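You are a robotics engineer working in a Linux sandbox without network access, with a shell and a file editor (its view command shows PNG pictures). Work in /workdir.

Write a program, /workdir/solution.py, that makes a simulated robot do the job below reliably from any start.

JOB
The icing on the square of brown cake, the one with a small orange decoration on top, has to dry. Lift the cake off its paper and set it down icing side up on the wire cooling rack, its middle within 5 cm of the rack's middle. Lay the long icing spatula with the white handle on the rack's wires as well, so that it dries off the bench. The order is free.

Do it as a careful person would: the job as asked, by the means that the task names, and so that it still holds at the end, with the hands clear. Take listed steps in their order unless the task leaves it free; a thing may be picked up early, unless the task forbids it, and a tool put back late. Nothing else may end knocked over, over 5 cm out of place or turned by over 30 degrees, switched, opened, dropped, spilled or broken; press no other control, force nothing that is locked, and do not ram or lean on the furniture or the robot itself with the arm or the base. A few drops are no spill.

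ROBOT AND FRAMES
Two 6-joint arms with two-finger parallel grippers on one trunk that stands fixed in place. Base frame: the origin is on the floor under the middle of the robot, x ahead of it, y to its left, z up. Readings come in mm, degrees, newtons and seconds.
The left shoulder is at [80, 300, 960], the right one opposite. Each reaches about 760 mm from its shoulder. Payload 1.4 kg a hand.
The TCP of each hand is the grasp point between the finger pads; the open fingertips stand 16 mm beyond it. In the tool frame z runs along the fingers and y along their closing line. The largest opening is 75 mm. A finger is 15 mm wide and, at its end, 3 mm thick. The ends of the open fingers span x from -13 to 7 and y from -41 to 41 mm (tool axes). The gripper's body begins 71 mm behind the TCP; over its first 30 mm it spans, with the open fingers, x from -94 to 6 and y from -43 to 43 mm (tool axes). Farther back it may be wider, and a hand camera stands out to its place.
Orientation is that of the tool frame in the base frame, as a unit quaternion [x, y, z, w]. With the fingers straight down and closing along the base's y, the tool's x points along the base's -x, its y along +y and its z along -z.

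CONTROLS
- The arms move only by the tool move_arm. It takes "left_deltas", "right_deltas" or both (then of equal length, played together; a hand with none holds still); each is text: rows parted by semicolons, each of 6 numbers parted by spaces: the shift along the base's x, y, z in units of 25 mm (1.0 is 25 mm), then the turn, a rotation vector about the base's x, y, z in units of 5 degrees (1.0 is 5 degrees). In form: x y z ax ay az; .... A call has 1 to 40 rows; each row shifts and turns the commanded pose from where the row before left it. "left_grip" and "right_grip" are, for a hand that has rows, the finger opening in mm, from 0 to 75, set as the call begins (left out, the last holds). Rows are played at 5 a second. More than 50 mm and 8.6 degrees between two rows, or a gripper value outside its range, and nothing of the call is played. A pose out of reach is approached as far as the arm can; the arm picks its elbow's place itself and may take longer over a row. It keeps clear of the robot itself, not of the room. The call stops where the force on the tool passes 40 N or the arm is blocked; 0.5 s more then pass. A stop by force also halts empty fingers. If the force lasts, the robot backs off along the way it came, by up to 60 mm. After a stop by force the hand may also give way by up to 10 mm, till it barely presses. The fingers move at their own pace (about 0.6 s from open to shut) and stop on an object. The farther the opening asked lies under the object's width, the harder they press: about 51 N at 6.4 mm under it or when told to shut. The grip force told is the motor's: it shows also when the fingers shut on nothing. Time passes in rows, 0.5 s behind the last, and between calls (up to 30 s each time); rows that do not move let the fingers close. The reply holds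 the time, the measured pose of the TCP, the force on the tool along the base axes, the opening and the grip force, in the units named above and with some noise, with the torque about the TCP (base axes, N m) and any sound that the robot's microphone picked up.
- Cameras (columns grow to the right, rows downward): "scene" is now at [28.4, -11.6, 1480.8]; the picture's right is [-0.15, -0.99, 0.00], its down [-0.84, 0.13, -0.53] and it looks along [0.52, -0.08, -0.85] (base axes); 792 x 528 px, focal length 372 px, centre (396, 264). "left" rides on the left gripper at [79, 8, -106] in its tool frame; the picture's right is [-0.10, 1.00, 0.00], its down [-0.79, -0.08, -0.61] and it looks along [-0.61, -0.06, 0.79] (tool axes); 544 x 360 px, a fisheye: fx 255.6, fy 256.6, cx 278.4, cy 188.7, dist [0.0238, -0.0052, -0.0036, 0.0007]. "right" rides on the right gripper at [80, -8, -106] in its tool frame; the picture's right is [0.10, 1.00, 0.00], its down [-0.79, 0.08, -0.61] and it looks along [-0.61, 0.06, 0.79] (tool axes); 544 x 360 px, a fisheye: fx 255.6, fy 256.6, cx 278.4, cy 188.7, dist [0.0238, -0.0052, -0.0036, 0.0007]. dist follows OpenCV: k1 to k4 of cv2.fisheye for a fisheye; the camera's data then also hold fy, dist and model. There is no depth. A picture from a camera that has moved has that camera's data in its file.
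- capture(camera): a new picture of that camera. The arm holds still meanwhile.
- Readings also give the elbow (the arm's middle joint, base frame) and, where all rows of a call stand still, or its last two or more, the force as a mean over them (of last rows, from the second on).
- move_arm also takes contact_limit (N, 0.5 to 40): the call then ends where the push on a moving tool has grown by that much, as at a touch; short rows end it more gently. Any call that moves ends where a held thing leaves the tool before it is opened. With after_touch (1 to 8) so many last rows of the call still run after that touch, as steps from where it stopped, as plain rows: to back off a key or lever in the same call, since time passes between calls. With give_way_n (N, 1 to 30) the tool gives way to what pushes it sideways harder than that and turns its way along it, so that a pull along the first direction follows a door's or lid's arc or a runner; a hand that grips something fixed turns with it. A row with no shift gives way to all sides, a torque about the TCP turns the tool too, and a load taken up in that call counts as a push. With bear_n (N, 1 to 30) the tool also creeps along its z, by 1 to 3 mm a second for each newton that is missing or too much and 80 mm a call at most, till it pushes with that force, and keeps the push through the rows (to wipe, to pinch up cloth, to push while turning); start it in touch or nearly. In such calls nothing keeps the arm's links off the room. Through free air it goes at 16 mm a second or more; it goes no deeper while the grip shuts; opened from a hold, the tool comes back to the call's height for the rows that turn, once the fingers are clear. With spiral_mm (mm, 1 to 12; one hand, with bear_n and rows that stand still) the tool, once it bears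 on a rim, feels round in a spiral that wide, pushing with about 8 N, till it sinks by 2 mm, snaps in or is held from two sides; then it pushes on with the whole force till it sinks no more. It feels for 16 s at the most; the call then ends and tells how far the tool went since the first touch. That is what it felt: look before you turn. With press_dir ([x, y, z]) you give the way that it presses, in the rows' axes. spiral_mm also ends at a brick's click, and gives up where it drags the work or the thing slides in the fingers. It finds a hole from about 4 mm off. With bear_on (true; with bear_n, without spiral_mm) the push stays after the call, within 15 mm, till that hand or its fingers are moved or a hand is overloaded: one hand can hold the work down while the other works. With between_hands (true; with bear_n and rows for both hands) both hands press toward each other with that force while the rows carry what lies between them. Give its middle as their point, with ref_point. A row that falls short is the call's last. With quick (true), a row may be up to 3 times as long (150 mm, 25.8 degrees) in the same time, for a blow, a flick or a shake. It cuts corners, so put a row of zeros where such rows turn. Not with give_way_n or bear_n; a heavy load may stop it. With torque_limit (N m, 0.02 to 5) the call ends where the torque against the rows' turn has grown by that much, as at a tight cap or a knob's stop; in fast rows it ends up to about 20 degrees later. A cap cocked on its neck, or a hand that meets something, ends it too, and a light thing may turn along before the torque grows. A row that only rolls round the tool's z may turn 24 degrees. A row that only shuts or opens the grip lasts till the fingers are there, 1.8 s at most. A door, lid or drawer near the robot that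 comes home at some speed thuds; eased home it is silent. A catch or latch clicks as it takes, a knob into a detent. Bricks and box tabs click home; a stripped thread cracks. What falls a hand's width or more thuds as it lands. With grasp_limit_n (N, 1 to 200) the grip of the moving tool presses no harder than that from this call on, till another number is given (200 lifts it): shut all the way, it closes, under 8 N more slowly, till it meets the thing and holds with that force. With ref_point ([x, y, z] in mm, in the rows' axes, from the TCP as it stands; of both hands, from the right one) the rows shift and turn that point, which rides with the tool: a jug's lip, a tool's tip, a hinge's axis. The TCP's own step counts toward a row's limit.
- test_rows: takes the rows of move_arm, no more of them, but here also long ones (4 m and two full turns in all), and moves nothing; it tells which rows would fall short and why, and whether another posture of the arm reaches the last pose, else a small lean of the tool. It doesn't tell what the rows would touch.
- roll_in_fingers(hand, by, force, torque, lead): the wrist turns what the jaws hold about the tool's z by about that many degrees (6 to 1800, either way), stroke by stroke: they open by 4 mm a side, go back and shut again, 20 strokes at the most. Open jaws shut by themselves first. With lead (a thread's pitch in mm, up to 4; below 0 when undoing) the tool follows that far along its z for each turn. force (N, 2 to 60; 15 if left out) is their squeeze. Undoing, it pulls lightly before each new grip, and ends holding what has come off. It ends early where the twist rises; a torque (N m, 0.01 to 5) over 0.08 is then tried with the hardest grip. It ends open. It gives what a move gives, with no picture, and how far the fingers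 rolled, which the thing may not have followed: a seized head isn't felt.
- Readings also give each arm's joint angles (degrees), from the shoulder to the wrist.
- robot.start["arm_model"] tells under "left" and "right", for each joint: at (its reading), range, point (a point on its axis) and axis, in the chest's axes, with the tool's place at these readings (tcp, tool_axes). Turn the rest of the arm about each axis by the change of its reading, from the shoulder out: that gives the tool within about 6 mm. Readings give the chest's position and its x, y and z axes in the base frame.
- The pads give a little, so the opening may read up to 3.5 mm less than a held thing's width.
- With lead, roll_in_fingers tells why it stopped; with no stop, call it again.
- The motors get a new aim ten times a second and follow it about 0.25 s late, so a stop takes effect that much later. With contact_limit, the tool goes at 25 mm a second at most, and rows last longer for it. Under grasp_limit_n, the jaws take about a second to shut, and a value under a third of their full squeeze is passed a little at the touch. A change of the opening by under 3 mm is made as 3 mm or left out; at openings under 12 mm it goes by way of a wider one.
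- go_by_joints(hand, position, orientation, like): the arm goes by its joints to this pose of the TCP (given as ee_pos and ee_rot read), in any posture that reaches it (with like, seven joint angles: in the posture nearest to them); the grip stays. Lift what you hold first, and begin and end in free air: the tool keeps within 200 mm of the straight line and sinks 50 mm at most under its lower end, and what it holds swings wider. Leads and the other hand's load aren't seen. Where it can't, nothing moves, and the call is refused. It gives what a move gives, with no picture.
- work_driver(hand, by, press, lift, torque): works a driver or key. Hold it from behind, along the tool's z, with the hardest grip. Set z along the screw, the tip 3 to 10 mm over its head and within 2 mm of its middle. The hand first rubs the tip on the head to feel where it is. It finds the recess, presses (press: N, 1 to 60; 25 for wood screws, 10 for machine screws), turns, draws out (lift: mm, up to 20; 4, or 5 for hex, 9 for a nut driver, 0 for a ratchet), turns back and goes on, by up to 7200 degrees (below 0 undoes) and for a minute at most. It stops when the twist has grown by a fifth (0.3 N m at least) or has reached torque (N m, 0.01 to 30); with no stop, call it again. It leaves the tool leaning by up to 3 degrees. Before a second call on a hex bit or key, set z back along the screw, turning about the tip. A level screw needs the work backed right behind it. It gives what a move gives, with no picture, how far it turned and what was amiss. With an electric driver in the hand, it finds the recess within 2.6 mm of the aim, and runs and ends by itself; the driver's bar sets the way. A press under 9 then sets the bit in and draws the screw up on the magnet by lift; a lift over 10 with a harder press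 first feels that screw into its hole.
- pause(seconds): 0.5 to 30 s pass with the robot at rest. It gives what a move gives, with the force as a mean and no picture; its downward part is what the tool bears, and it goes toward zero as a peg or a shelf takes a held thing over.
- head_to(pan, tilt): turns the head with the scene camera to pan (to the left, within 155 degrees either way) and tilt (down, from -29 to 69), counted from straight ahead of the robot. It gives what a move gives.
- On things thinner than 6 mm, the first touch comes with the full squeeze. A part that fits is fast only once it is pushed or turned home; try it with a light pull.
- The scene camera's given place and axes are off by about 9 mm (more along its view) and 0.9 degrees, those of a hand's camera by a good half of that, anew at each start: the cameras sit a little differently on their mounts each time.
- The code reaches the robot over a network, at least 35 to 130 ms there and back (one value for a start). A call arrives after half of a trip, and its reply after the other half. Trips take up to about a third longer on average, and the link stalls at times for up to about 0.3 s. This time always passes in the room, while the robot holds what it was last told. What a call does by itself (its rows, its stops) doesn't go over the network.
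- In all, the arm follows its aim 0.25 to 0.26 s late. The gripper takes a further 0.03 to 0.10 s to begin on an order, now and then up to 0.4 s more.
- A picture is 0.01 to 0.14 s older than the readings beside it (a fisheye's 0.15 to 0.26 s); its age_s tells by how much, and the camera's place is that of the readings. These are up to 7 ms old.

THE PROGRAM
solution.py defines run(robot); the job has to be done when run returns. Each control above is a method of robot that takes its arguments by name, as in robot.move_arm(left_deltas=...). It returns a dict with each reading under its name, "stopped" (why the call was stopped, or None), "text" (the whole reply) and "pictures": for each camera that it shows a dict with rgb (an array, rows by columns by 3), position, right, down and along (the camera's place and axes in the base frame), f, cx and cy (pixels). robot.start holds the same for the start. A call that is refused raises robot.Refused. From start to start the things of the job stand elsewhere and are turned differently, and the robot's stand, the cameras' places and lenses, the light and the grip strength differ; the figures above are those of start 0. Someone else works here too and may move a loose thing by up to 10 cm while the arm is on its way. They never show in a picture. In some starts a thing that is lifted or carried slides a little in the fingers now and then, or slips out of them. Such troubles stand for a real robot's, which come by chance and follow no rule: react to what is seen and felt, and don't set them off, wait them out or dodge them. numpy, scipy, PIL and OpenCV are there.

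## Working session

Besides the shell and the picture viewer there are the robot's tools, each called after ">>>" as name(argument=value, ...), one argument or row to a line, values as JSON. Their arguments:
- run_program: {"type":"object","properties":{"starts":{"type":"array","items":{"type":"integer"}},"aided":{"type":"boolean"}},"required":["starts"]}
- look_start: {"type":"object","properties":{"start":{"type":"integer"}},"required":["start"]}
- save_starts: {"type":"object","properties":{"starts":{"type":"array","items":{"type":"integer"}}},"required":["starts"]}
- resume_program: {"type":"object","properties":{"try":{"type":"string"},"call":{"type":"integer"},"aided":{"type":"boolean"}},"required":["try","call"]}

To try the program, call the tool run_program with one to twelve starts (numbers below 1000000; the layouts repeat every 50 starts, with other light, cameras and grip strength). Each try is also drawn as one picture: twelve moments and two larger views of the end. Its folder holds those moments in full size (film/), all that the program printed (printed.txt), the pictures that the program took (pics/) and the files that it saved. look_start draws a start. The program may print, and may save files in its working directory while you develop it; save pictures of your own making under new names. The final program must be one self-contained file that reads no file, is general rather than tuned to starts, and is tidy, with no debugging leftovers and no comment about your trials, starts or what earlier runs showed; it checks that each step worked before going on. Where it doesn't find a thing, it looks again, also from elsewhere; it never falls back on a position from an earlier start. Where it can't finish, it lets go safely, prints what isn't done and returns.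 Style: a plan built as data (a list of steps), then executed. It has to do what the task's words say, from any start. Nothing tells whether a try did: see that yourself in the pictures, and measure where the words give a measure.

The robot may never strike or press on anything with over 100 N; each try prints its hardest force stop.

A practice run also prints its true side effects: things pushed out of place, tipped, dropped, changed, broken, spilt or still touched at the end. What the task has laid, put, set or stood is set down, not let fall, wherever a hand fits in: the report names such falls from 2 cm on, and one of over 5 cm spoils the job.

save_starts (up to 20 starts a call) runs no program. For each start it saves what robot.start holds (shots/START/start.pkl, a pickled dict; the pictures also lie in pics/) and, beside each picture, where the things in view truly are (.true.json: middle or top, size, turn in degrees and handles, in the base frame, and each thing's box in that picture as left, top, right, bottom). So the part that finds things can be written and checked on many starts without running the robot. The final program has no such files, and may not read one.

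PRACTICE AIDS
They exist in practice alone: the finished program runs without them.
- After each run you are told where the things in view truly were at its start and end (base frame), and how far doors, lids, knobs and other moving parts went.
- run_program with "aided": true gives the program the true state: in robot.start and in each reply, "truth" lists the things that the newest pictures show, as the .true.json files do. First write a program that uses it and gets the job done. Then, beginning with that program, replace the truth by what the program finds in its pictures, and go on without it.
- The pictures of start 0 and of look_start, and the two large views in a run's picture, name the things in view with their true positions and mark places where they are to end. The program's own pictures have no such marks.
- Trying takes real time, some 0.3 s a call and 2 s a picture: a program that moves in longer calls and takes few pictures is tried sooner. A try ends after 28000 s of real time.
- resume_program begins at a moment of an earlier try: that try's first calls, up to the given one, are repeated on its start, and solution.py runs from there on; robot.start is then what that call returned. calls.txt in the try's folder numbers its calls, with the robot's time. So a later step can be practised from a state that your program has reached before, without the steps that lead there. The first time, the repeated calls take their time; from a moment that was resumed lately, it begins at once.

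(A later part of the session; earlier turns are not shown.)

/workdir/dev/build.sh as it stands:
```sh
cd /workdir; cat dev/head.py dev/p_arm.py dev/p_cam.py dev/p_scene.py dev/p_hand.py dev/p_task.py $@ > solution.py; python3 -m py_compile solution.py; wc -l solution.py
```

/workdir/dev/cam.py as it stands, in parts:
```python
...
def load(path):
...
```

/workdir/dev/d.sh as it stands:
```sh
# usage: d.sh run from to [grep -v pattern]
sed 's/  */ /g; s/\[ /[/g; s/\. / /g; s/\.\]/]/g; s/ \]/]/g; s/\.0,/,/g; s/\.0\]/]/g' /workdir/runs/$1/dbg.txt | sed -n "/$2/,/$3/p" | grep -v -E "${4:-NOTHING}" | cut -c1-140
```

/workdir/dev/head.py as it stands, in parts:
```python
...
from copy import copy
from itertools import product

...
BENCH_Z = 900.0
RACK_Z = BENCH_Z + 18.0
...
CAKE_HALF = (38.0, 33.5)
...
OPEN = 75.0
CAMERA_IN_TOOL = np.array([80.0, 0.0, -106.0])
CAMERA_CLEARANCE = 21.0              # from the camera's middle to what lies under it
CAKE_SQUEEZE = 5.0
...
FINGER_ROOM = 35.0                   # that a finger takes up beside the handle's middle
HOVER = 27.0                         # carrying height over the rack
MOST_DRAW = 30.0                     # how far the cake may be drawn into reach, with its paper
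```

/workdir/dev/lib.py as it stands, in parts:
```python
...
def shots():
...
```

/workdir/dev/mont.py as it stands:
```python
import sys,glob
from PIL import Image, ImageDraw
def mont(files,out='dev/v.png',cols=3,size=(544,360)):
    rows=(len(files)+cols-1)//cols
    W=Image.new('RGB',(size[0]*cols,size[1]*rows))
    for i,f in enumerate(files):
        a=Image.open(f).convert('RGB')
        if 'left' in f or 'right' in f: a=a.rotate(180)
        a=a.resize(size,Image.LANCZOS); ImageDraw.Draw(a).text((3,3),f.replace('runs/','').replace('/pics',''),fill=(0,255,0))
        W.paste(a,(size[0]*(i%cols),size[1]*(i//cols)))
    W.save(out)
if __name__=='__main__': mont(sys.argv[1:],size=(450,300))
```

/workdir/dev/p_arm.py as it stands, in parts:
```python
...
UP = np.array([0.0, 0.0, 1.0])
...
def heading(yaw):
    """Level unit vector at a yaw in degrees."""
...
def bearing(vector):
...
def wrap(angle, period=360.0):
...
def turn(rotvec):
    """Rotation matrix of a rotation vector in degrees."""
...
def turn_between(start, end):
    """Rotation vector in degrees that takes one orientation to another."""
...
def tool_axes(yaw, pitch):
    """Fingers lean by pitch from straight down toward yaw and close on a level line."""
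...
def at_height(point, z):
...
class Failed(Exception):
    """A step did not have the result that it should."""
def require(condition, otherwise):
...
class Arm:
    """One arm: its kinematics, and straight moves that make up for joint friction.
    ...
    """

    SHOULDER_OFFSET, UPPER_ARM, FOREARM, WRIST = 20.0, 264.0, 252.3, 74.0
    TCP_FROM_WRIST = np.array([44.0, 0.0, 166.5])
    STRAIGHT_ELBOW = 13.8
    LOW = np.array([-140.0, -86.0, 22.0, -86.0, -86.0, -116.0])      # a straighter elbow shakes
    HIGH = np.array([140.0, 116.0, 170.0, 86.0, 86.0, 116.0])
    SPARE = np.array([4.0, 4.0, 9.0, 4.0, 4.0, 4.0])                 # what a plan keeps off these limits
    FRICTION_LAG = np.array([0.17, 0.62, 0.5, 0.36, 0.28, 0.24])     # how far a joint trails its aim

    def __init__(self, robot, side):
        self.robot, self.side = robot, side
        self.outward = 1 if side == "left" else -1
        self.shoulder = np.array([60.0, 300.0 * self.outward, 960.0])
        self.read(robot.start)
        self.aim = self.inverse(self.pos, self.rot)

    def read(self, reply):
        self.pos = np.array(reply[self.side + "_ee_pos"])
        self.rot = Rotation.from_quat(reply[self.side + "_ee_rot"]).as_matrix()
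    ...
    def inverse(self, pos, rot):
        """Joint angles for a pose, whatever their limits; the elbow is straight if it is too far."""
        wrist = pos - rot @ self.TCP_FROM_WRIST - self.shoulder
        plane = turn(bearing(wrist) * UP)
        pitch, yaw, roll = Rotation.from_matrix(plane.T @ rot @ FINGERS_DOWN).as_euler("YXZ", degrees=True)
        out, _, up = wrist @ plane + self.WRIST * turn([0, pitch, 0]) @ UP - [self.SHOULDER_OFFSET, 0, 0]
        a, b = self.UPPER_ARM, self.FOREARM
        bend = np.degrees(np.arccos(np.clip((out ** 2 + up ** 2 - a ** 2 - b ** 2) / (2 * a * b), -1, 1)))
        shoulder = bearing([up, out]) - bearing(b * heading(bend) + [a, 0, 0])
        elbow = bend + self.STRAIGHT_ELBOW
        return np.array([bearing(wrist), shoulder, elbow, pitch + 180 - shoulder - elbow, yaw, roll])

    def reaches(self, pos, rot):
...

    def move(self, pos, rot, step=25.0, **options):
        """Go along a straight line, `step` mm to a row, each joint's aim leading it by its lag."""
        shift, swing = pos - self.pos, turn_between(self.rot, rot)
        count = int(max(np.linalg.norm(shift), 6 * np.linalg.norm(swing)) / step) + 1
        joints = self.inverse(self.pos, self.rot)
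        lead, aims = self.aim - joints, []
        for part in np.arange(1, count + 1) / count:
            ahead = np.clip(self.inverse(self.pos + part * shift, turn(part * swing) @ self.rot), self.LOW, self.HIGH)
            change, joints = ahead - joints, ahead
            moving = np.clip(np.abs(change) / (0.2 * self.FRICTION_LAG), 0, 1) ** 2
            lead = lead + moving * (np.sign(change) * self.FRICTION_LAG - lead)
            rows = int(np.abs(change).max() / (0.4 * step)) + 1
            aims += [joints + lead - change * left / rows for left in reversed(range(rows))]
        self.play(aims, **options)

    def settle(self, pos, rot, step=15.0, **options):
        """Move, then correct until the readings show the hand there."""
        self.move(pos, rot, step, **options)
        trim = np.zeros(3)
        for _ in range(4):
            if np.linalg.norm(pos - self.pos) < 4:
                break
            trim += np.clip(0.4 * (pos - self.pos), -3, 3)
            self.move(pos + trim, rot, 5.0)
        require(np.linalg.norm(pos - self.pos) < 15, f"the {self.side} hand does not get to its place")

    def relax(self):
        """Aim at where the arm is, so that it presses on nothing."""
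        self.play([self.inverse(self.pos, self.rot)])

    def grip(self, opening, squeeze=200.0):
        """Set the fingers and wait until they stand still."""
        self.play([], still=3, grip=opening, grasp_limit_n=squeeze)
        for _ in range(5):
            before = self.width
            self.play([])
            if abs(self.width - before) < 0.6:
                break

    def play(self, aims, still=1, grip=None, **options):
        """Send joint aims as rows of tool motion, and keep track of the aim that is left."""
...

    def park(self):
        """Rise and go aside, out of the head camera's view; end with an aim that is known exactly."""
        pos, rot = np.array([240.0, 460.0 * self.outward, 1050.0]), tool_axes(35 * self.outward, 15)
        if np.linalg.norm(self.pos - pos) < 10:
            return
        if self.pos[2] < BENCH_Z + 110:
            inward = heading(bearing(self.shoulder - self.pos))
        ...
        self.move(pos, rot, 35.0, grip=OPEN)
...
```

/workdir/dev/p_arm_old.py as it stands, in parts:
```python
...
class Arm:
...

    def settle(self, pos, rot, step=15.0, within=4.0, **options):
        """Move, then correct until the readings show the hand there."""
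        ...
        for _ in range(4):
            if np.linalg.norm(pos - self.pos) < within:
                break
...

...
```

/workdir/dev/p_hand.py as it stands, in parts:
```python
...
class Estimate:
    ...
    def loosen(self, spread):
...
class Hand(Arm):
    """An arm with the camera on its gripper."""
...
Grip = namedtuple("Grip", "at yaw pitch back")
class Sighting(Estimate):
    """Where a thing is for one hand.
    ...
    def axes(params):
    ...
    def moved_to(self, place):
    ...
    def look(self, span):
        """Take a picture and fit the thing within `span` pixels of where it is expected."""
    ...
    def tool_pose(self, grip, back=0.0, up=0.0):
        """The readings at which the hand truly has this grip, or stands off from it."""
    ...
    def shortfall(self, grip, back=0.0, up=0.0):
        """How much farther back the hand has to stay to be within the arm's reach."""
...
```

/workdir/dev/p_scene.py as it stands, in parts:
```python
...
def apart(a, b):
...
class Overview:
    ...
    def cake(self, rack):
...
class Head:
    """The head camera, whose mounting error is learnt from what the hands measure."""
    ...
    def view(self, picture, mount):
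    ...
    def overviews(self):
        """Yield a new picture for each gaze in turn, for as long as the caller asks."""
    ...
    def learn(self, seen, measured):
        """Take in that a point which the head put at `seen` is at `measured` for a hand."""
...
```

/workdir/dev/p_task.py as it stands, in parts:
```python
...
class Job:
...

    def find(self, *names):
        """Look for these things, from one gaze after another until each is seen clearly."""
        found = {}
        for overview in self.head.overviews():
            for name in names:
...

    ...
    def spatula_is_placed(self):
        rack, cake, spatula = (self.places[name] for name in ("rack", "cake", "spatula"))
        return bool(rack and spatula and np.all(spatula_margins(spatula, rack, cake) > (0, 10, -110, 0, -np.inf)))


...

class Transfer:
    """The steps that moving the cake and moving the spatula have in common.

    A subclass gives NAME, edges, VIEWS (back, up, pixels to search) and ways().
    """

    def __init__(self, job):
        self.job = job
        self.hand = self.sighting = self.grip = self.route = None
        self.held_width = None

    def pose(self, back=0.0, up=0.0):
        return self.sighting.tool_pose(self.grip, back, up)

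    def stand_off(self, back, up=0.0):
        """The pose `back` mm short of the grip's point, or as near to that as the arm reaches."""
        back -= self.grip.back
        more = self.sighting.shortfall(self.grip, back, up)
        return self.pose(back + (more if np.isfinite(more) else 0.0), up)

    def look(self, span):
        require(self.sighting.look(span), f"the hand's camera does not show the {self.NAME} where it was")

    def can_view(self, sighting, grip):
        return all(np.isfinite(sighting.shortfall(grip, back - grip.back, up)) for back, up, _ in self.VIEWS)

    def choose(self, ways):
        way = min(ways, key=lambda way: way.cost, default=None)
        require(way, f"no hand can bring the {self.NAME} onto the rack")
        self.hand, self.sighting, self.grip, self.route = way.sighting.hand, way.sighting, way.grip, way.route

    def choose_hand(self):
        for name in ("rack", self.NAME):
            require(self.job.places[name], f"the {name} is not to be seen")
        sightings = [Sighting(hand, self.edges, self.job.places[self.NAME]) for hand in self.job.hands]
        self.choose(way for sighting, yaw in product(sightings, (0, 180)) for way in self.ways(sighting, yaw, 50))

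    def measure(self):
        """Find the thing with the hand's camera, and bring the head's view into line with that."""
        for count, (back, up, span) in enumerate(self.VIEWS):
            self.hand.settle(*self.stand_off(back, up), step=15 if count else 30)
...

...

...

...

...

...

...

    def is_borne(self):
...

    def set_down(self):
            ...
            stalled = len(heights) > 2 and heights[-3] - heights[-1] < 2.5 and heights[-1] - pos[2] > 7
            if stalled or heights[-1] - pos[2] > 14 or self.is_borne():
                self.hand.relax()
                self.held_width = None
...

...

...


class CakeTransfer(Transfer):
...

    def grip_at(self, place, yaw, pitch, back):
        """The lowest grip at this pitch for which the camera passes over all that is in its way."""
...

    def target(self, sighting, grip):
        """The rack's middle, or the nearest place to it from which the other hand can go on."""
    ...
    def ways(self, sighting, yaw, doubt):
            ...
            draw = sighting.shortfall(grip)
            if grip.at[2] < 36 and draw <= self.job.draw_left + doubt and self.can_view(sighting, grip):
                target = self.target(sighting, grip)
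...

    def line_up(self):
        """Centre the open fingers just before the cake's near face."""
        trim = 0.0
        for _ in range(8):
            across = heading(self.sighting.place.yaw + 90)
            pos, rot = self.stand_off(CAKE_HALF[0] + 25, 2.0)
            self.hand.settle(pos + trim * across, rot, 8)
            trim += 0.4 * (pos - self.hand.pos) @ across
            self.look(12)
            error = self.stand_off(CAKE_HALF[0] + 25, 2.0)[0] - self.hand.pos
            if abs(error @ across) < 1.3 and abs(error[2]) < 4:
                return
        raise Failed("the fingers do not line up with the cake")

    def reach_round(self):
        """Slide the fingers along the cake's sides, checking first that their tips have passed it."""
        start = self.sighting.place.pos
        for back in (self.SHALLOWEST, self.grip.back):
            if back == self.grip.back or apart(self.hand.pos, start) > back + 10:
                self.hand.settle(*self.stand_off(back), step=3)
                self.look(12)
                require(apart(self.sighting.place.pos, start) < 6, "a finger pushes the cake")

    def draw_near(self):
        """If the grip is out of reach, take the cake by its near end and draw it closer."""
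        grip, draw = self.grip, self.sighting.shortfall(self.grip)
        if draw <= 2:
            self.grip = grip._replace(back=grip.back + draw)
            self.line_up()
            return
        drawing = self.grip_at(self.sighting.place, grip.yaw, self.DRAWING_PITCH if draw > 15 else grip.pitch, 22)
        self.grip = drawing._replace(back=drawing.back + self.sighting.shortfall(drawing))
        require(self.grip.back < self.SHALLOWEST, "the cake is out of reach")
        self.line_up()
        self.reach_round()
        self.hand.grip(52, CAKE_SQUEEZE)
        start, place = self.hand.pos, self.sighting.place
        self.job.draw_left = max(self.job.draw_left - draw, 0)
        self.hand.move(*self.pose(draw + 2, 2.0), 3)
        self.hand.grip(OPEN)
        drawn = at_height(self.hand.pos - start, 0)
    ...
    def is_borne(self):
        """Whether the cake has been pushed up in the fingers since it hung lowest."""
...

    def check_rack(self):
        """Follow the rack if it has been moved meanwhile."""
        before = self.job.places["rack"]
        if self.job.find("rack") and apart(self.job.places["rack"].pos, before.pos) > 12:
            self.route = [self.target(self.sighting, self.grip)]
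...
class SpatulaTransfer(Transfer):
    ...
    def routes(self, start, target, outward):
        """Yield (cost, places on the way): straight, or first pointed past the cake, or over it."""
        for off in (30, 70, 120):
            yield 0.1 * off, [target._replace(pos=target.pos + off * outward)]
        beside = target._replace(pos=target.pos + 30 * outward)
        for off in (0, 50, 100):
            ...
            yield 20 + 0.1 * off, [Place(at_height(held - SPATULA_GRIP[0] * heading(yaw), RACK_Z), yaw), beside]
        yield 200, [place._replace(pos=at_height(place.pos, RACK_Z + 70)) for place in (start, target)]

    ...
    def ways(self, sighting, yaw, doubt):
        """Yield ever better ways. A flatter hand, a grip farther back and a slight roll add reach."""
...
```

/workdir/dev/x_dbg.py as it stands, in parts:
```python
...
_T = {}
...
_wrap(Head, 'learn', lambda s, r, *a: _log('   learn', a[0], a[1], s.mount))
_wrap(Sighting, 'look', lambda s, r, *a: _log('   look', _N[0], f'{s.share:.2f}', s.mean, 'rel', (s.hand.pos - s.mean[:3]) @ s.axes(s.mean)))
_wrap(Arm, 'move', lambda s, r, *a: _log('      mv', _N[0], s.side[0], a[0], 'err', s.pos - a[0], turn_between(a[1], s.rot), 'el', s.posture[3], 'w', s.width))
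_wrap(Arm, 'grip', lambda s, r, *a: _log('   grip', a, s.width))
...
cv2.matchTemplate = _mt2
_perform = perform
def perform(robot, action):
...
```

```bash
cd /workdir && ls runs/011_start8/pics/*left.png | head -8; python3 dev/mont.py $(ls runs/011_start8/pics/*left.png | sed -n 4,7p) $(ls runs/011_start0/pics/*left.png | sed -n 6p) $(ls runs/011_start0/pics/*scene.png | sed -n 3p); sh dev/d.sh 011_start8 ^MEASURE ^DRAW 'cake|mv' | head -24
```

```text
runs/011_start8/pics/000_left.png
runs/011_start8/pics/011_left.png
runs/011_start8/pics/032_left.png
runs/011_start8/pics/034_left.png
runs/011_start8/pics/037_left.png
runs/011_start8/pics/039_left.png
runs/011_start8/pics/047_left.png
runs/011_start8/pics/059_left.png
MEASURE call 8 
 look 10 0.95 [774.1 401.5 885.8 -0 0 11.6 0.3 -3.5 0.3] rel [-179.9 -3.7 108.2]
 learn [765.5 398.5 900] [774.1 401.5 900] [-0 -0.9 0.2 -0.2 -0 -0.1]
 rack [610.5 40 918] 110 s0.86
 look 31 0.97 [774.8 403.7 886.9 -0 -0.1 11.6 -0.2 -3.1 0.4] rel [-101.3 -1.9 60.7]
 way left Grip(at=array([0., 0., 35]), yaw=0, pitch=59, back=18) ['[610.5 40 918] -25 s1.00']
DRAW_NEAR call 31 
MEASURE call 51 
 look 53 0.89 [774.8 404.5 882 -0 -0 10.9 -0 -2.8 0.3] rel [-176.1 -6.1 116.7]
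 learn [770.5 402.5 900] [774.8 404.5 900] [-0.1 -1.1 0.2 -0.3 0 -0.1]
 rack [612 40 918] 110 s0.86
 look 74 0.89 [775 404.1 884.4 0 -0.2 11.1 0.2 -2.4 0.1] rel [-101.8 0.1 63.4]
FAILED
GIVE_UP call 74 
 grip (75,) 74.9
 rack [612 40 918] 110 s0.85
 spat [541.5 -300 900] -21 s0.94
 way left Grip(at=array([0 , 0 , 30.4]), yaw=0, pitch=57, back=14) ['[612 40 918] -25 s1.00']
MEASURE call 82 
 look 84 0.91 [773.9 402.3 882.2 -0 -0 10.1 0.2 -2.8 0.9] rel [-169.7 0.2 118.9]
 learn [772 401.5 900] [773.9 402.3 900] [0.1 -1.2 -0.4 -0.3 0 -0.1]
 rack [612 40 918] 110 s0.85
 look 93 0.90 [774.4 402.8 886.4 0 -0.1 10.9 0.4 -3 0.2] rel [-101.9 2.9 61.5]
FAILED
```

View /workdir/dev/v.png

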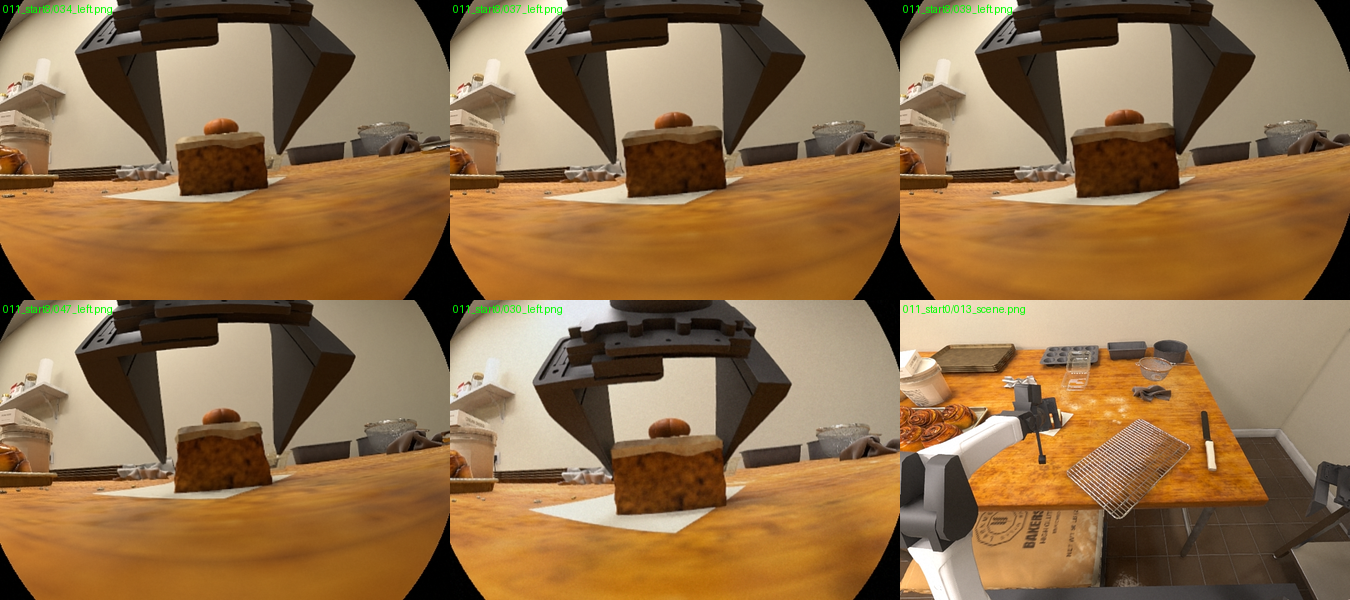

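```bash
cd /workdir && cat > dev/t22.py <<'E'
exec(open('dev/lib.py').read())
class R: pass
r=R(); r.start=pickle.load(open('shots/0/start.pkl','rb'))
L=Arm(r,'left'); Rr=Arm(r,'right')
for a,p,y,pt,e,t in [(L,(708.9,351.5,980.7),11,58,(-3.1,-1.5,-9.7),(0.1,1.4,-.2)),(L,(600.4,54.6,980.7),-25,58,(-3.3,1.4,-12.3),(.8,1.8,-.4)),(L,(600.4,54.6,968.7),-25,58,(-4.6,1.5,-7.6),(.8,1.7,-.1)),(L,(547.7,-30.4,969.5),-34,55,(-4.5,2.1,-9.6),(1,1.5,-.2)),
  (Rr,(522.8,-261.6,960),21,35,(-2.2,0,-6.2),(0,.9,-.1)),(Rr,(554.4,-77.5,960),0,35,(-3.6,.4,-3.7),(-.3,.9,.2)),(Rr,(554.9,-47.5,948),0,35,(-2.6,-.3,-8.9),(-.6,1.2,-.3))]:
    Rm=tool_axes(y,pt); print(a.inverse(np.add(p,e),turn(t)@Rm)-a.inverse(np.array(p),Rm))
E
python3 dev/t22.py; python3 - <<'E'
from PIL import Image
import glob
fs=sorted(glob.glob('/workdir/runs/011_start8/pics/*left.png'))
print([f[-12:] for f in fs])
W=Image.new('RGB',(1200,300))
for i,f in enumerate((fs[2],fs[8],fs[5])):
    a=Image.open(f).rotate(180).crop((170,130,370,280)).resize((400,300),Image.LANCZOS); W.paste(a,(400*i,0))
W.save('/workdir/dev/m0.png')
E
```

```text
[-0.14  0.21  0.87  0.29  0.05 -0.18]
[ 0.09  0.74  0.25  0.98 -0.42 -0.26]
[-0.05  0.24  0.03  1.61 -0.03 -0.05]
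[-0.04  0.31  0.49  1.   -0.13 -0.08]
[ 0.01  0.39  0.54 -0.05 -0.03 -0.12]
[ 0.17  0.11  0.3   0.54  0.14 -0.05]
[ 0.12  0.87 -0.01  0.6  -0.14 -0.42]
['000_left.png', '011_left.png', '032_left.png', '034_left.png', '037_left.png', '039_left.png', '047_left.png', '059_left.png', '080_left.png', '092_left.png', '101_left.png', '113_left.png', '134_left.png', '145_left.png', '166_left.png']
```

View /workdir/dev/m0.png

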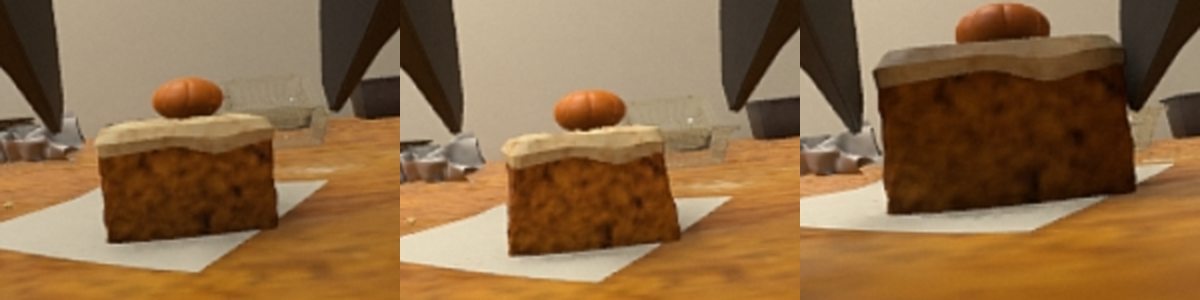

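```bash
cd /workdir && python3 - <<'E'
from PIL import Image
import glob
fs=sorted(glob.glob('/workdir/runs/011_start0/pics/*left.png'))
print([f[-12:-9] for f in fs])
sel=[fs[3],fs[8],fs[-10],'/workdir/runs/010_start0/pics/024_left.png','/workdir/runs/010_start0/pics/062_left.png',fs[-11]]
W=Image.new('RGB',(1200,600))
for i,f in enumerate(sel):
    print(f)
    a=Image.open(f).rotate(180).crop((170,130,370,280)).resize((400,300),Image.LANCZOS); W.paste(a,(400*(i%3),300*(i//3)))
W.save('/workdir/dev/m0.png')
E
```

```text
['000', '012', '023', '025', '028', '030', '046', '057', '059', '062', '064', '072', '074', '078', '087', '090', '092', '094', '096', '098', '101', '103', '105', '107', '109', '112', '114', '127', '131', '133', '135', '137', '140', '142', '146', '155', '157', '159', '161', '163', '165', '167']
/workdir/runs/011_start0/pics/025_left.png
/workdir/runs/011_start0/pics/059_left.png
/workdir/runs/011_start0/pics/140_left.png
/workdir/runs/010_start0/pics/024_left.png
/workdir/runs/010_start0/pics/062_left.png
/workdir/runs/011_start0/pics/137_left.png
```

View /workdir/dev/m0.png

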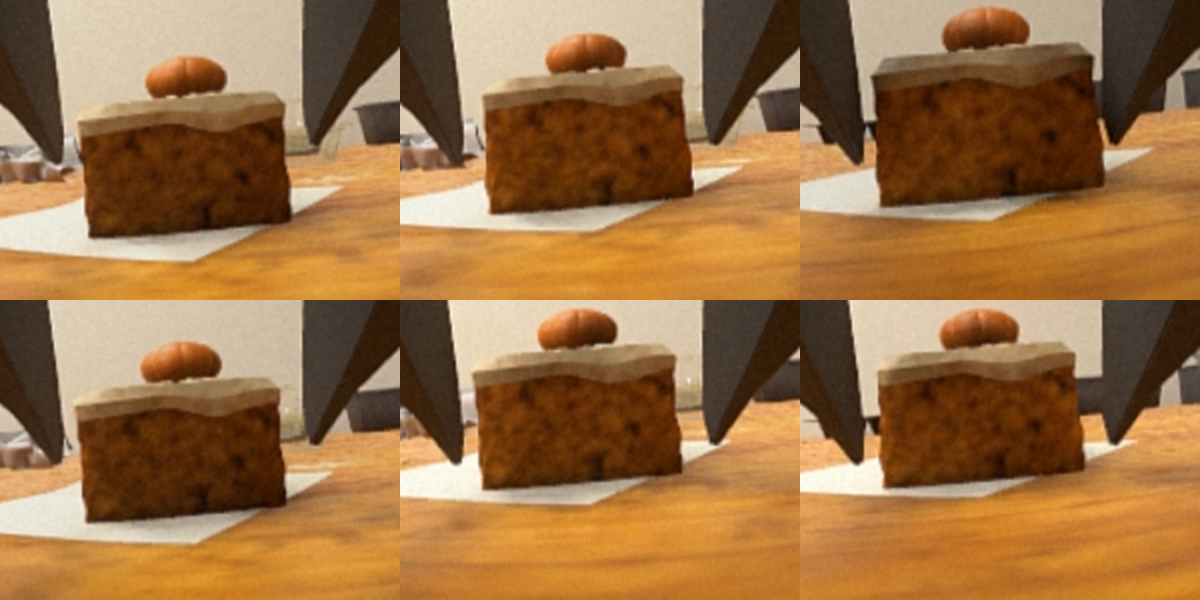

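```bash
cd /workdir && python3 - <<'E'
s=open('dev/p_arm.py').read()
s=s.replace('''"""Joint angles for a pose, whatever their limits; the elbow is straight if it is too far."""''','''"""Joint angles for a pose; only the elbow is kept to its limit."""''')
s=s.replace('''(2 * a * b), -1, 1)))
''','''(2 * a * b), -1, 1)))
        bend = max(bend, self.LOW[2] - self.STRAIGHT_ELBOW)
''')
s=s.replace('''    def grip(self, opening, squeeze=200.0):''','''    def grip(self, opening, **options):''').replace("grip=opening, grasp_limit_n=squeeze)","grip=opening, **options)")
s=s.replace('''# how far a joint trails its aim
''','''# how far a joint trails its aim
    DROOP = np.array([0.0, 0.25, 0.27, 0.55, 0.0, 0.0])              # per newton that the hand carries
''')
open('dev/p_arm.py','w').write(s)
E
cat > dev/x_paper.py <<'E'
np.set_printoptions(precision=1, suppress=True, linewidth=200)
def tr(robot):
    r=robot.capture(camera='left'); t=[t for t in r['truth'] if t['name']=='pumpkin cake'][0]; return t['centre']
def run(robot):
    L=Hand(robot,'left'); H=Head(robot)
    L.park()
    o=next(H.overviews()); cake=o.cake(None)
    s=Sighting(L,cake_edges,cake._replace(yaw=wrap(cake.yaw,180)))
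    g=Grip(30*UP,0,57,0)
    L.settle(*s.tool_pose(g,165,70),step=30); s.look(60)
    L.settle(*s.tool_pose(g,100,35)); s.look(16)
    yaw=bearing(s.mean[:3]-L.shoulder)-s.mean[5]
    g=Grip(np.array([-62,10,0])-tool_axes(yaw,48)@[7,0,16],yaw,48,0); sh=s.shortfall(g,0,10); g=g._replace(back=sh); print(g,s.mean)
    L.settle(*s.tool_pose(g,0,10),step=8); print(s.look(16),s.mean); L.grip(16)
    for up in (0,-6,-12,-18):
        p,R=s.tool_pose(g,0,up); L.move(p,R,3); print(up,L.pos-p,turn_between(R,L.rot)[1].round(1),end=';')
    print(tr(robot))
    for b in (15,30):
        p,R=s.tool_pose(g,b,-18); L.move(p,R,3); print(b,L.pos-p,tr(robot))
    p,R=s.tool_pose(g,30,25); L.move(p,R,5); print(L.pos-p,tr(robot))
    L.park()
E
cat dev/head.py dev/p_arm.py dev/p_cam.py dev/p_scene.py dev/p_hand.py dev/x_paper.py > solution.py
```

```text
(no output)
```

>>> run_program(
  starts=[15,8],
  aided=true,
)

```text
start 15: the program ran to its end; ended at 41 s after 27 calls; force stops 0; side effects: none; picture: runs/012_start15/film.png
truly, at the start (base frame, mm): pumpkin cake middle [773.0, 203.0, 925.0]; cooling rack top [663.0, -167.0, 918.0], turned 165.0 degrees; icing spatula middle [570.0, -402.0, 915.0], turned -3.0 degrees; cinnamon roll middle [502.0, 589.0, 929.0]; flour sack middle [455.0, 390.0, 553.0], turned -90.0 degrees; cooling rack middle [663.0, -167.0, 909.0], turned 165.0 degrees
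truly, at the end (base frame, mm): pumpkin cake middle [759.0, 200.0, 925.0]; cooling rack top [663.0, -167.0, 918.0], turned 165.0 degrees; icing spatula middle [570.0, -402.0, 915.0], turned -3.0 degrees; cinnamon roll middle [502.0, 589.0, 929.0]; cooling rack middle [663.0, -167.0, 909.0], turned 165.0 degrees; cinnamon roll middle [505.0, 733.0, 929.0]
Grip(at=array([-68.8,  12.4,  15.9]), yaw=np.float64(-19.160981035541912), pitch=48, back=0) [769.8 204.2 898.    0.    0.   11.5   0.2   0.3   0.3]
True [769.7 204.7 898.5   0.    0.   11.6   0.1   0.1   0.3]
0 [-1.4 -1.2  0.6] 0.3;-6 [1.9 0.4 6.2] -0.6;-12 [ 8.  -3.2 11.2] -2.8;-18 [10.9 -0.6 17.2] -3.8;[786.0, 202.0, 925.0]
15 [ 9.8 -1.7 17.7] [770.0, 201.0, 925.0]
30 [12.4 -1.9 17.4] [759.0, 200.0, 925.0]
[-1.5 -1.3 -1.4] [759.0, 200.0, 925.0]

start 8: the program ran to its end; ended at 42 s after 29 calls; force stops 0; side effects: none; picture: runs/012_start8/film.png
truly, at the start (base frame, mm): pumpkin cake middle [773.0, 403.0, 925.0]; cooling rack top [621.0, 49.0, 918.0], turned 110.0 degrees; icing spatula middle [552.0, -288.0, 915.0], turned -20.0 degrees; cooling rack middle [621.0, 49.0, 909.0], turned 110.0 degrees
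truly, at the end (base frame, mm): pumpkin cake middle [772.0, 402.0, 925.0]; cooling rack top [621.0, 49.0, 918.0], turned 110.0 degrees; icing spatula middle [552.0, -288.0, 915.0], turned -20.0 degrees; cinnamon roll middle [502.0, 789.0, 929.0]
Grip(at=array([-69.2,  10.4,  15.9]), yaw=np.float64(-3.3351798178667575), pitch=48, back=7) [775.1 403.8 886.8  -0.   -0.1  11.6  -0.3  -2.9   0.4]
True [777.5 402.  890.8   0.   -0.2  11.4   0.1  -3.1   0.7]
0 [4.6 0.6 4.9] -1.3;-6 [2.9 0.4 6.3] -1.3;-12 [ 7.1  0.7 11. ] -2.0;-18 [ 6.   0.4 17. ] -2.7;[776.0, 403.0, 925.0]
15 [10.9  2.4 16. ] [772.0, 402.0, 925.0]
30 [12.7  2.7 14.4] [772.0, 402.0, 925.0]
[-1.1 -0.7 -6.2] [772.0, 402.0, 925.0]
```

```bash
cd /workdir && cat > dev/t23.py <<'E'
exec(open('dev/lib.py').read())
np.set_printoptions(precision=1)
class R:
    def capture(s,camera): return s.start
for s,d,T in shots():
    r=R(); r.start=d; o=[s]
    for side in ('left','right'):
        h=Hand(r,side)
        try: v=h.view(); o+=[h.mount_shift,round((tool_axes(0,57)@v.position)[2],1)]
        except Failed: o+=['fail']
    print(*o,end=' | ' if s%2==0 else '\n')
E
python3 dev/t23.py;  python3 dev/mont.py $(ls runs/012_start8/pics/*left.png | sed -n 4,6p) $(ls runs/012_start15/pics/*left.png | sed -n 4,6p)
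```

```text
0 fail fail | 1 [ 3.1  5.4 -2.5] -8.2 fail
2 fail fail | 3 fail fail
4 [ 9.   0.7 -2.6] -2.6 fail | 5 [-10.5   1.5   1.7] -16.3 [-1.3 -0.   0.8] -9.5
6 fail fail | 7 [-7.2  4.  -4.8] -17.4 [-0.   7.8 -2.2] -9.7
8 fail fail | 9 fail fail
10 [2.8 2.3 3. ] -5.9 fail | 11 fail fail
12 [-1.6  6.2  2.2] -9.3 fail | 13 [ 3.9 -0.7  1.7] -3.9 fail
14 fail fail | 15 [3.7 4.9 0.2] -5.1 fail
16 [ 0.6  3.5 -6.3] -11.2 fail | 17 fail [-0.5 -2.1  4.1] -6.7
18 [-0.3  2.8 -0.3] -9.2 fail | 19 [-3.2  1.6 10.3] -6.9 fail
20 fail fail | 21 fail fail
22 [ 4.5 -2.5 -7.5] -8.8 fail | 23 fail fail
24 fail fail | 25 [1.3 3.7 2.1] -7.0 fail
26 [-1.2 -1.1  0.2] -9.1 [-8.6  5.4  4. ] -13.9 | 27 [ 2.2  1.3 -0.6] -6.4 fail
28 fail fail | 29 [-1.1  0.1  5.8] -6.7 [-0.9  1.5 -5.8] -12.9
30 [-6.   3.5  5.5] -10.0 [-3.2 -1.3 -2.7] -13.1 | 31 fail fail
32 [-0.6  0.6  2.6] -8.3 [ 4.7 -1.8 -4.1] -6.5 | 33 fail fail
34 fail fail | 
```

View /workdir/dev/v.png

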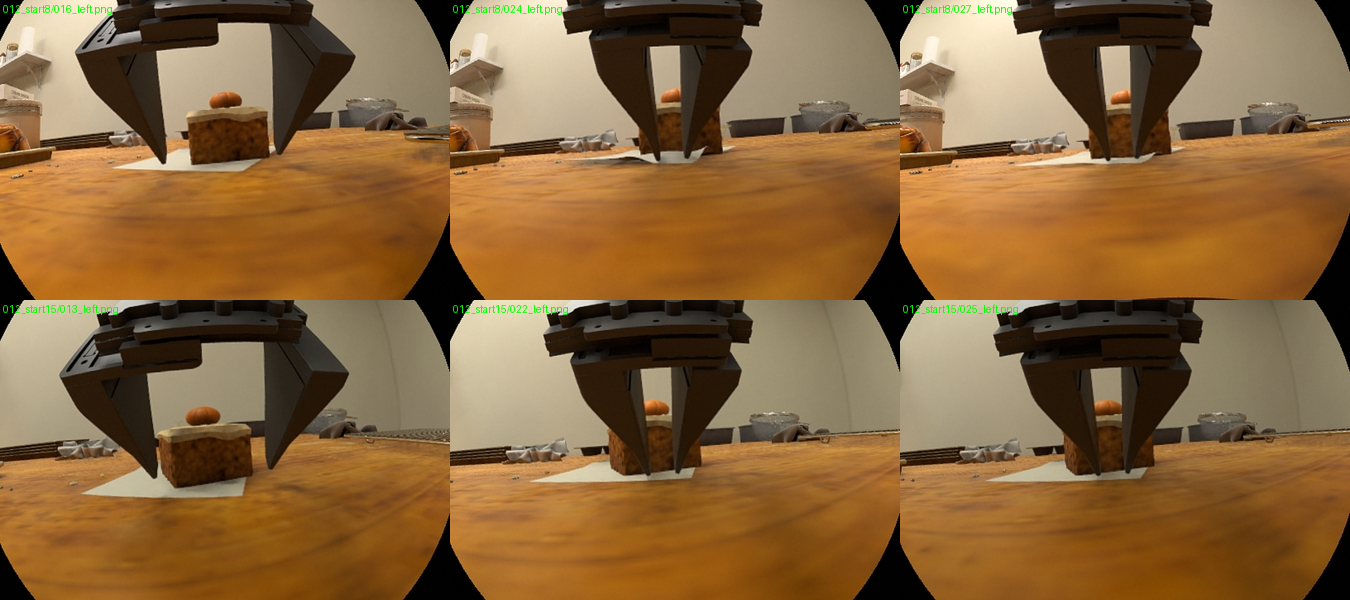

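```bash
cd /workdir && python3 - <<'E'
s=open('dev/p_arm.py').read()
a=s.index('    def move(self'); b=s.index('    def settle(')
s=s[:a]+'''    def move(self, pos, rot, step=25.0, **options):
        """Go along a straight line, `step` mm to a row, each joint's aim leading it by its lag."""
        shift, swing = pos - self.pos, turn_between(self.rot, rot)
        count = int(max(np.linalg.norm(shift), 6 * np.linalg.norm(swing)) / step) + 1
        joints, droop = self.inverse(self.pos, self.rot), self.load * self.DROOP
        lead, aims = np.clip(self.aim + droop - joints, -self.lag, self.lag), []
        for part in np.arange(1, count + 1) / count:
            ahead = np.clip(self.inverse(self.pos + part * shift, turn(part * swing) @ self.rot), self.LOW, self.HIGH)
            change, joints = ahead - joints, ahead
            moving = np.clip(np.abs(change) / (0.2 * self.FRICTION_LAG), 0, 1) ** 2
            lead = lead + moving * (np.sign(change) * self.lag - lead)
            rows = int(np.abs(change).max() / (0.4 * step)) + 1
            aims += [joints + lead - droop - change * left / rows for left in reversed(range(rows))]
        self.play(aims, **options)
        swing_short = np.sign(change[0]) * (joints - self.inverse(self.pos, self.rot))[0]
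        self.lag[0] = np.clip(self.lag[0] + 0.4 * moving[0] * swing_short, 0.04, 0.5)

'''+s[b:]
s=s.replace('''        self.aim = self.inverse(self.pos, self.rot)

    def read''','''        self.aim = self.inverse(self.pos, self.rot)
        self.lag, self.load = self.FRICTION_LAG.copy(), 0.0

    def read''')
s=s.replace('''        """Aim at where the arm is, so that it presses on nothing."""
''','''        """Aim at where the arm is, so that it neither carries nor presses."""
        self.load = 0.0
''')
a=s.index('    def park(')
s=s[:a]+'''    def rise(self, height, step):
        """Go straight up, and back only as far as the arm's reach demands."""
        backward = heading(bearing(self.rot[:, 0]))
        above = [self.pos + height * UP + back * backward for back in range(0, 80, 2)]
        self.move(next((pos for pos in above if self.reaches(pos, self.rot)), above[0]), self.rot, step)

    def park(self):
        """Go aside, out of the head camera's view, and end with an aim that is known exactly."""
        pos, rot = np.array([240.0, 460.0 * self.outward, TRAVEL_Z]), tool_axes(35 * self.outward, 15)
        if np.linalg.norm(self.pos - pos) < 10:
            return
        self.load = 0.0
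        if self.pos[2] < TRAVEL_Z - 25:
            self.rise(TRAVEL_Z - self.pos[2], 25.0)
        self.move(pos, rot, 35.0, grip=OPEN)
        self.read(self.robot.go_by_joints(hand=self.side, position=pos.tolist(), like=self.posture,
                                          orientation=Rotation.from_matrix(rot).as_quat().tolist()))
        self.aim = self.inverse(pos, rot)
'''
open('dev/p_arm.py','w').write(s)
s=open('dev/head.py').read()
s=s.replace("CAMERA_CLEARANCE = 21.0","CAMERA_CLEARANCE = 18.0").replace("HOVER = 27.0 ","TRAVEL_Z = BENCH_Z + 150.0           # an empty hand passes over everything at this height\nHOVER = 27.0 ")
open('dev/head.py','w').write(s)

s=open('dev/p_task.py').read()
s=s.replace("> (0, 10, -110, 0, -np.inf)","> (-15, 10, -110, 0, -np.inf)")
a=s.index('class Transfer:'); b=s.index('    def grip_at(')
s=s[:a]+'''class Transfer:
    """The steps that moving the cake and moving the spatula have in common.

    A subclass gives NAME, WEIGHT, OPENING, edges, VIEWS (back, up) and ways().
    """

    def __init__(self, job):
        self.job = job
        self.hand = self.sighting = self.grip = self.route = None
        self.held_width = None

    def pose(self, back=0.0, up=0.0):
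        return self.sighting.tool_pose(self.grip, back, up)

    def stand_off(self, back, up=0.0):
        """The pose `back` mm short of the grip's point, or as near to that as the arm reaches."""
        back -= self.grip.back
        more = self.sighting.shortfall(self.grip, back, up)
        return self.pose(back + (more if np.isfinite(more) else 0.0), up)

    def look(self, span):
        require(self.sighting.look(span), f"the hand's camera does not show the {self.NAME} where it was")

    def views(self, sighting, grip):
        return [(back, up) for back, up in self.VIEWS if np.isfinite(sighting.shortfall(grip, back - grip.back, up))]

    def choose(self, ways):
        way = min(ways, key=lambda way: way.cost, default=None)
        require(way, f"no hand can bring the {self.NAME} onto the rack")
        self.hand, self.sighting, self.grip, self.route = way.sighting.hand, way.sighting, way.grip, way.route

    def choose_hand(self):
        for name in ("rack", self.NAME):
            require(self.job.places[name], f"the {name} is not to be seen")
        sightings = [Sighting(hand, self.edges, self.job.places[self.NAME]) for hand in self.job.hands]
        self.choose(way for sighting, yaw in product(sightings, (0, 180)) for way in self.ways(sighting, yaw, 50))

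    def measure(self):
        """Find the thing with the hand's camera, and bring the head's view into line with that."""
        first, *others = self.views(self.sighting, self.grip)
        pos, rot = self.stand_off(*first)
        self.hand.move(at_height(pos, TRAVEL_Z), rot, 30)
        self.hand.settle(pos, rot)
        self.look(60)
        seen, at_first = self.job.find(self.NAME, gazes=1), self.sighting.place
        for view in others:
            self.hand.settle(*self.stand_off(*view))
            self.look(20)
        if seen and apart(at_first.pos, self.sighting.place.pos) < 20:
            self.job.head.learn(seen[self.NAME].pos, self.sighting.place.pos)
        self.job.find("rack", "cake", "spatula", gazes=1)

    def choose_way(self):
        self.choose(self.ways(self.sighting, self.grip.yaw, 0))

    def close(self, opening, squeeze, widths):
        self.hand.grip(opening, grasp_limit_n=squeeze)
        require(widths[0] < self.hand.width < widths[1], f"the fingers have not closed on the {self.NAME}")
        self.held_width, self.hand.load = self.hand.width, self.WEIGHT

    def holds(self):
        return self.held_width is not None and self.hand.width > self.held_width - 6

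    def go_holding(self, up, step):
        self.hand.settle(*self.stand_off(self.grip.back, up), step=step, within=7)
        require(self.holds(), f"the {self.NAME} has slipped out of the fingers")

    def lift(self):
        self.go_holding(RACK_Z + HOVER - self.sighting.level, 5)

    def carry(self):
        for place in self.route:
            self.sighting = self.sighting.moved_to(place)
            self.go_holding(HOVER, 14)

    def lower(self, poses):
        """Go down until the hand stays above its aim by more than the lost weight accounts for."""
        for pos, rot in poses:
            self.hand.move(pos, rot, 4)
            if self.hand.pos[2] - pos[2] > 4 + 5 * self.WEIGHT:
                self.held_width = None
                return
        raise Failed(f"nothing bears the {self.NAME}")

    def set_down(self):
        self.lower(self.pose(0.0, up) for up in range(0, -50, -4))

    def let_go(self):
        self.hand.relax()
        self.hand.grip(np.clip(self.hand.width, self.OPENING, OPEN))
        self.hand.rise(45.0, 5.0)

    def give_up(self):
        """Set down what is still held where it is, and get the hand clear."""
        if self.hand is None:
            return
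        self.hand.play([], still=5)
        if self.holds():
            self.lower([(self.hand.pos - down * UP, self.hand.rot) for down in range(5, 150, 5)])
        self.let_go()


class CakeTransfer(Transfer):
    """The cake barely fits between the fingers, and it may stand at the end of the arm's reach.

    A flatter hand reaches farther, but has to grip higher to keep its camera off the bench.
    """

    NAME, WEIGHT, OPENING, edges = "cake", 1.5, OPEN, staticmethod(cake_edges)
    VIEWS = [(270, 55), (165, 60), (100, 35)]
    GRIPS = [(56, 10), (58, 14), (60, 18), (45, 6), (35, 4)]         # pitch and back, the best first
    SHALLOWEST = 46

'''+s[b:]
s=s.replace("and self.can_view(sighting, grip)","and self.views(sighting, grip)")
a=s.index('    def line_up('); b=s.index('    def check_rack(')
s=s[:a]+'''    def line_up(self):
        """Centre the open fingers just before the cake's near face."""
        for tolerance in np.linspace(0.8, 1.8, 8):
            self.hand.settle(*self.stand_off(CAKE_HALF[0] + 23, 1.0), step=6)
            self.look(12)
            error = self.stand_off(CAKE_HALF[0] + 23, 1.0)[0] - self.hand.pos
            if abs(error @ heading(self.sighting.place.yaw + 90)) < tolerance and abs(error[2]) < 4:
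                return
        raise Failed("the fingers do not line up with the cake")

    def reach_round(self):
        """Slide the fingers along the cake's sides, checking first that their tips have passed its corners."""
        for back in (self.SHALLOWEST, self.grip.back):
            before = self.sighting.place.pos
            if back == self.grip.back or apart(self.hand.pos, before) > back + 8:
                self.hand.settle(*self.stand_off(back), step=3)
                self.look(12)
                require(apart(self.sighting.place.pos, before) < 6, "a finger pushes the cake")

    def draw_near(self):
        """If the grip is out of reach, take the cake lightly by its near end and draw it closer."""
        grip, draw = self.grip, self.sighting.shortfall(self.grip)
        if draw > 12:
            self.grip = self.grip_at(self.sighting.place, grip.yaw, *max(self.GRIPS))
        self.line_up()
        for _ in range(3):
            draw = min(self.sighting.shortfall(grip), self.job.draw_left)
            if draw <= 3:
                break
            self.reach_round()
            self.hand.grip(56, grasp_limit_n=CAKE_SQUEEZE)
            start, place = self.hand.pos, self.sighting.place
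            self.hand.move(start - (draw + 2) * heading(place.yaw + grip.yaw) + 2 * UP, self.hand.rot, 3)
            self.hand.grip(OPEN)
            self.sighting = self.sighting.moved_to(place._replace(pos=place.pos + at_height(self.hand.pos - start, 0)))
            self.sighting.loosen([5, 2, 0, 0, 0, 3, 0, 0, 0])
            self.look(20)
            self.job.draw_left = max(self.job.draw_left - apart(place.pos, self.sighting.place.pos), 0)
        self.grip = grip
        require(grip.back + self.sighting.shortfall(grip) < 27, "the cake stays out of reach")

    def take(self):
        self.close(42, CAKE_SQUEEZE, (49, 68))

'''+s[b:]
s=s.replace("        self.is_borne()\n","")
s=s.replace('if self.job.find("rack") and','if self.job.find("rack", gazes=1) and')
s=s.replace('''    def find(self, *names):''','''    def find(self, *names, gazes=None):''').replace("for overview in self.head.overviews():","for overview in islice(self.head.overviews(), gazes):")
a=s.index('        beside = target._replace'); b=s.index('        yield 200,')
s=s[:a]+s[b:]
s=s.replace("straight, or first pointed past the cake, or over it","low, to come in beside the cake, or else over it")
open('dev/p_task.py','w').write(s)
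s=open('dev/head.py').read().replace("import product","import islice, product"); open('dev/head.py','w').write(s)
s=open('dev/p_arm.py').read().replace("def settle(self, pos, rot, step=15.0, **","def settle(self, pos, rot, step=15.0, within=4.0, **").replace("self.pos) < 4:","self.pos) < within:"); open('dev/p_arm.py','w').write(s)
s=open('dev/x_dbg.py').read()
s=s.replace("@ s.axes(s.mean)))","@ s.axes(s.mean), _T.get('cake' if s.edges is cake_edges else 'tula', '')))").replace("'w', s.width))","'w', s.width, f'{s.lag[0]:.2f}'))")
a=s.index('_mt = '); b=s.index('_perform =')
s=s[:a]+s[b:]
open('dev/x_dbg.py','w').write(s)
E
python3 dev/t19.py | grep -E '^(15|27|34|8) '; sh dev/build.sh dev/x_dbg.py
```

```text
1069 solution.pyTraceback (most recent call last):
  File "/workdir/dev/t19.py", line 17, in <module>
    c=SpatulaTransfer(j); c.choose_hand(); c.choose_way()
                          ~~~~~~~~~~~~~^^
  File "/workdir/dev/p_task.py", line 102, in choose_hand
    self.choose(way for sighting, yaw in product(sightings, (0, 180)) for way in self.ways(sighting, yaw, 50))
    ~~~~~~~~~~~^^^^^^^^^^^^^^^^^^^^^^^^^^^^^^^^^^^^^^^^^^^^^^^^^^^^^^^^^^^^^^^^^^^^^^^^^^^^^^^^^^^^^^^^^^^^^^^
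  File "/workdir/dev/p_task.py", line 94, in choose
    way = min(ways, key=lambda way: way.cost, default=None)
  File "/workdir/dev/p_task.py", line 102, in <genexpr>
    self.choose(way for sighting, yaw in product(sightings, (0, 180)) for way in self.ways(sighting, yaw, 50))
                                                                                 ~~~~~~~~~^^^^^^^^^^^^^^^^^^^
  File "/workdir/dev/p_task.py", line 323, in ways
    grips = [grip for grip in grips if sighting.shortfall(grip, 0.0, 45.0) <= doubt and self.views(sighting, grip)]
                                                                                        ~~~~~~~~~~^^^^^^^^^^^^^^^^
  File "/workdir/dev/p_task.py", line 91, in views
    return [(back, up) for back, up in self.VIEWS if np.isfinite(sighting.shortfall(grip, back - grip.back, up))]
                           ^^^^^^^^
ValueError: too many values to unpack (expected 2)
```

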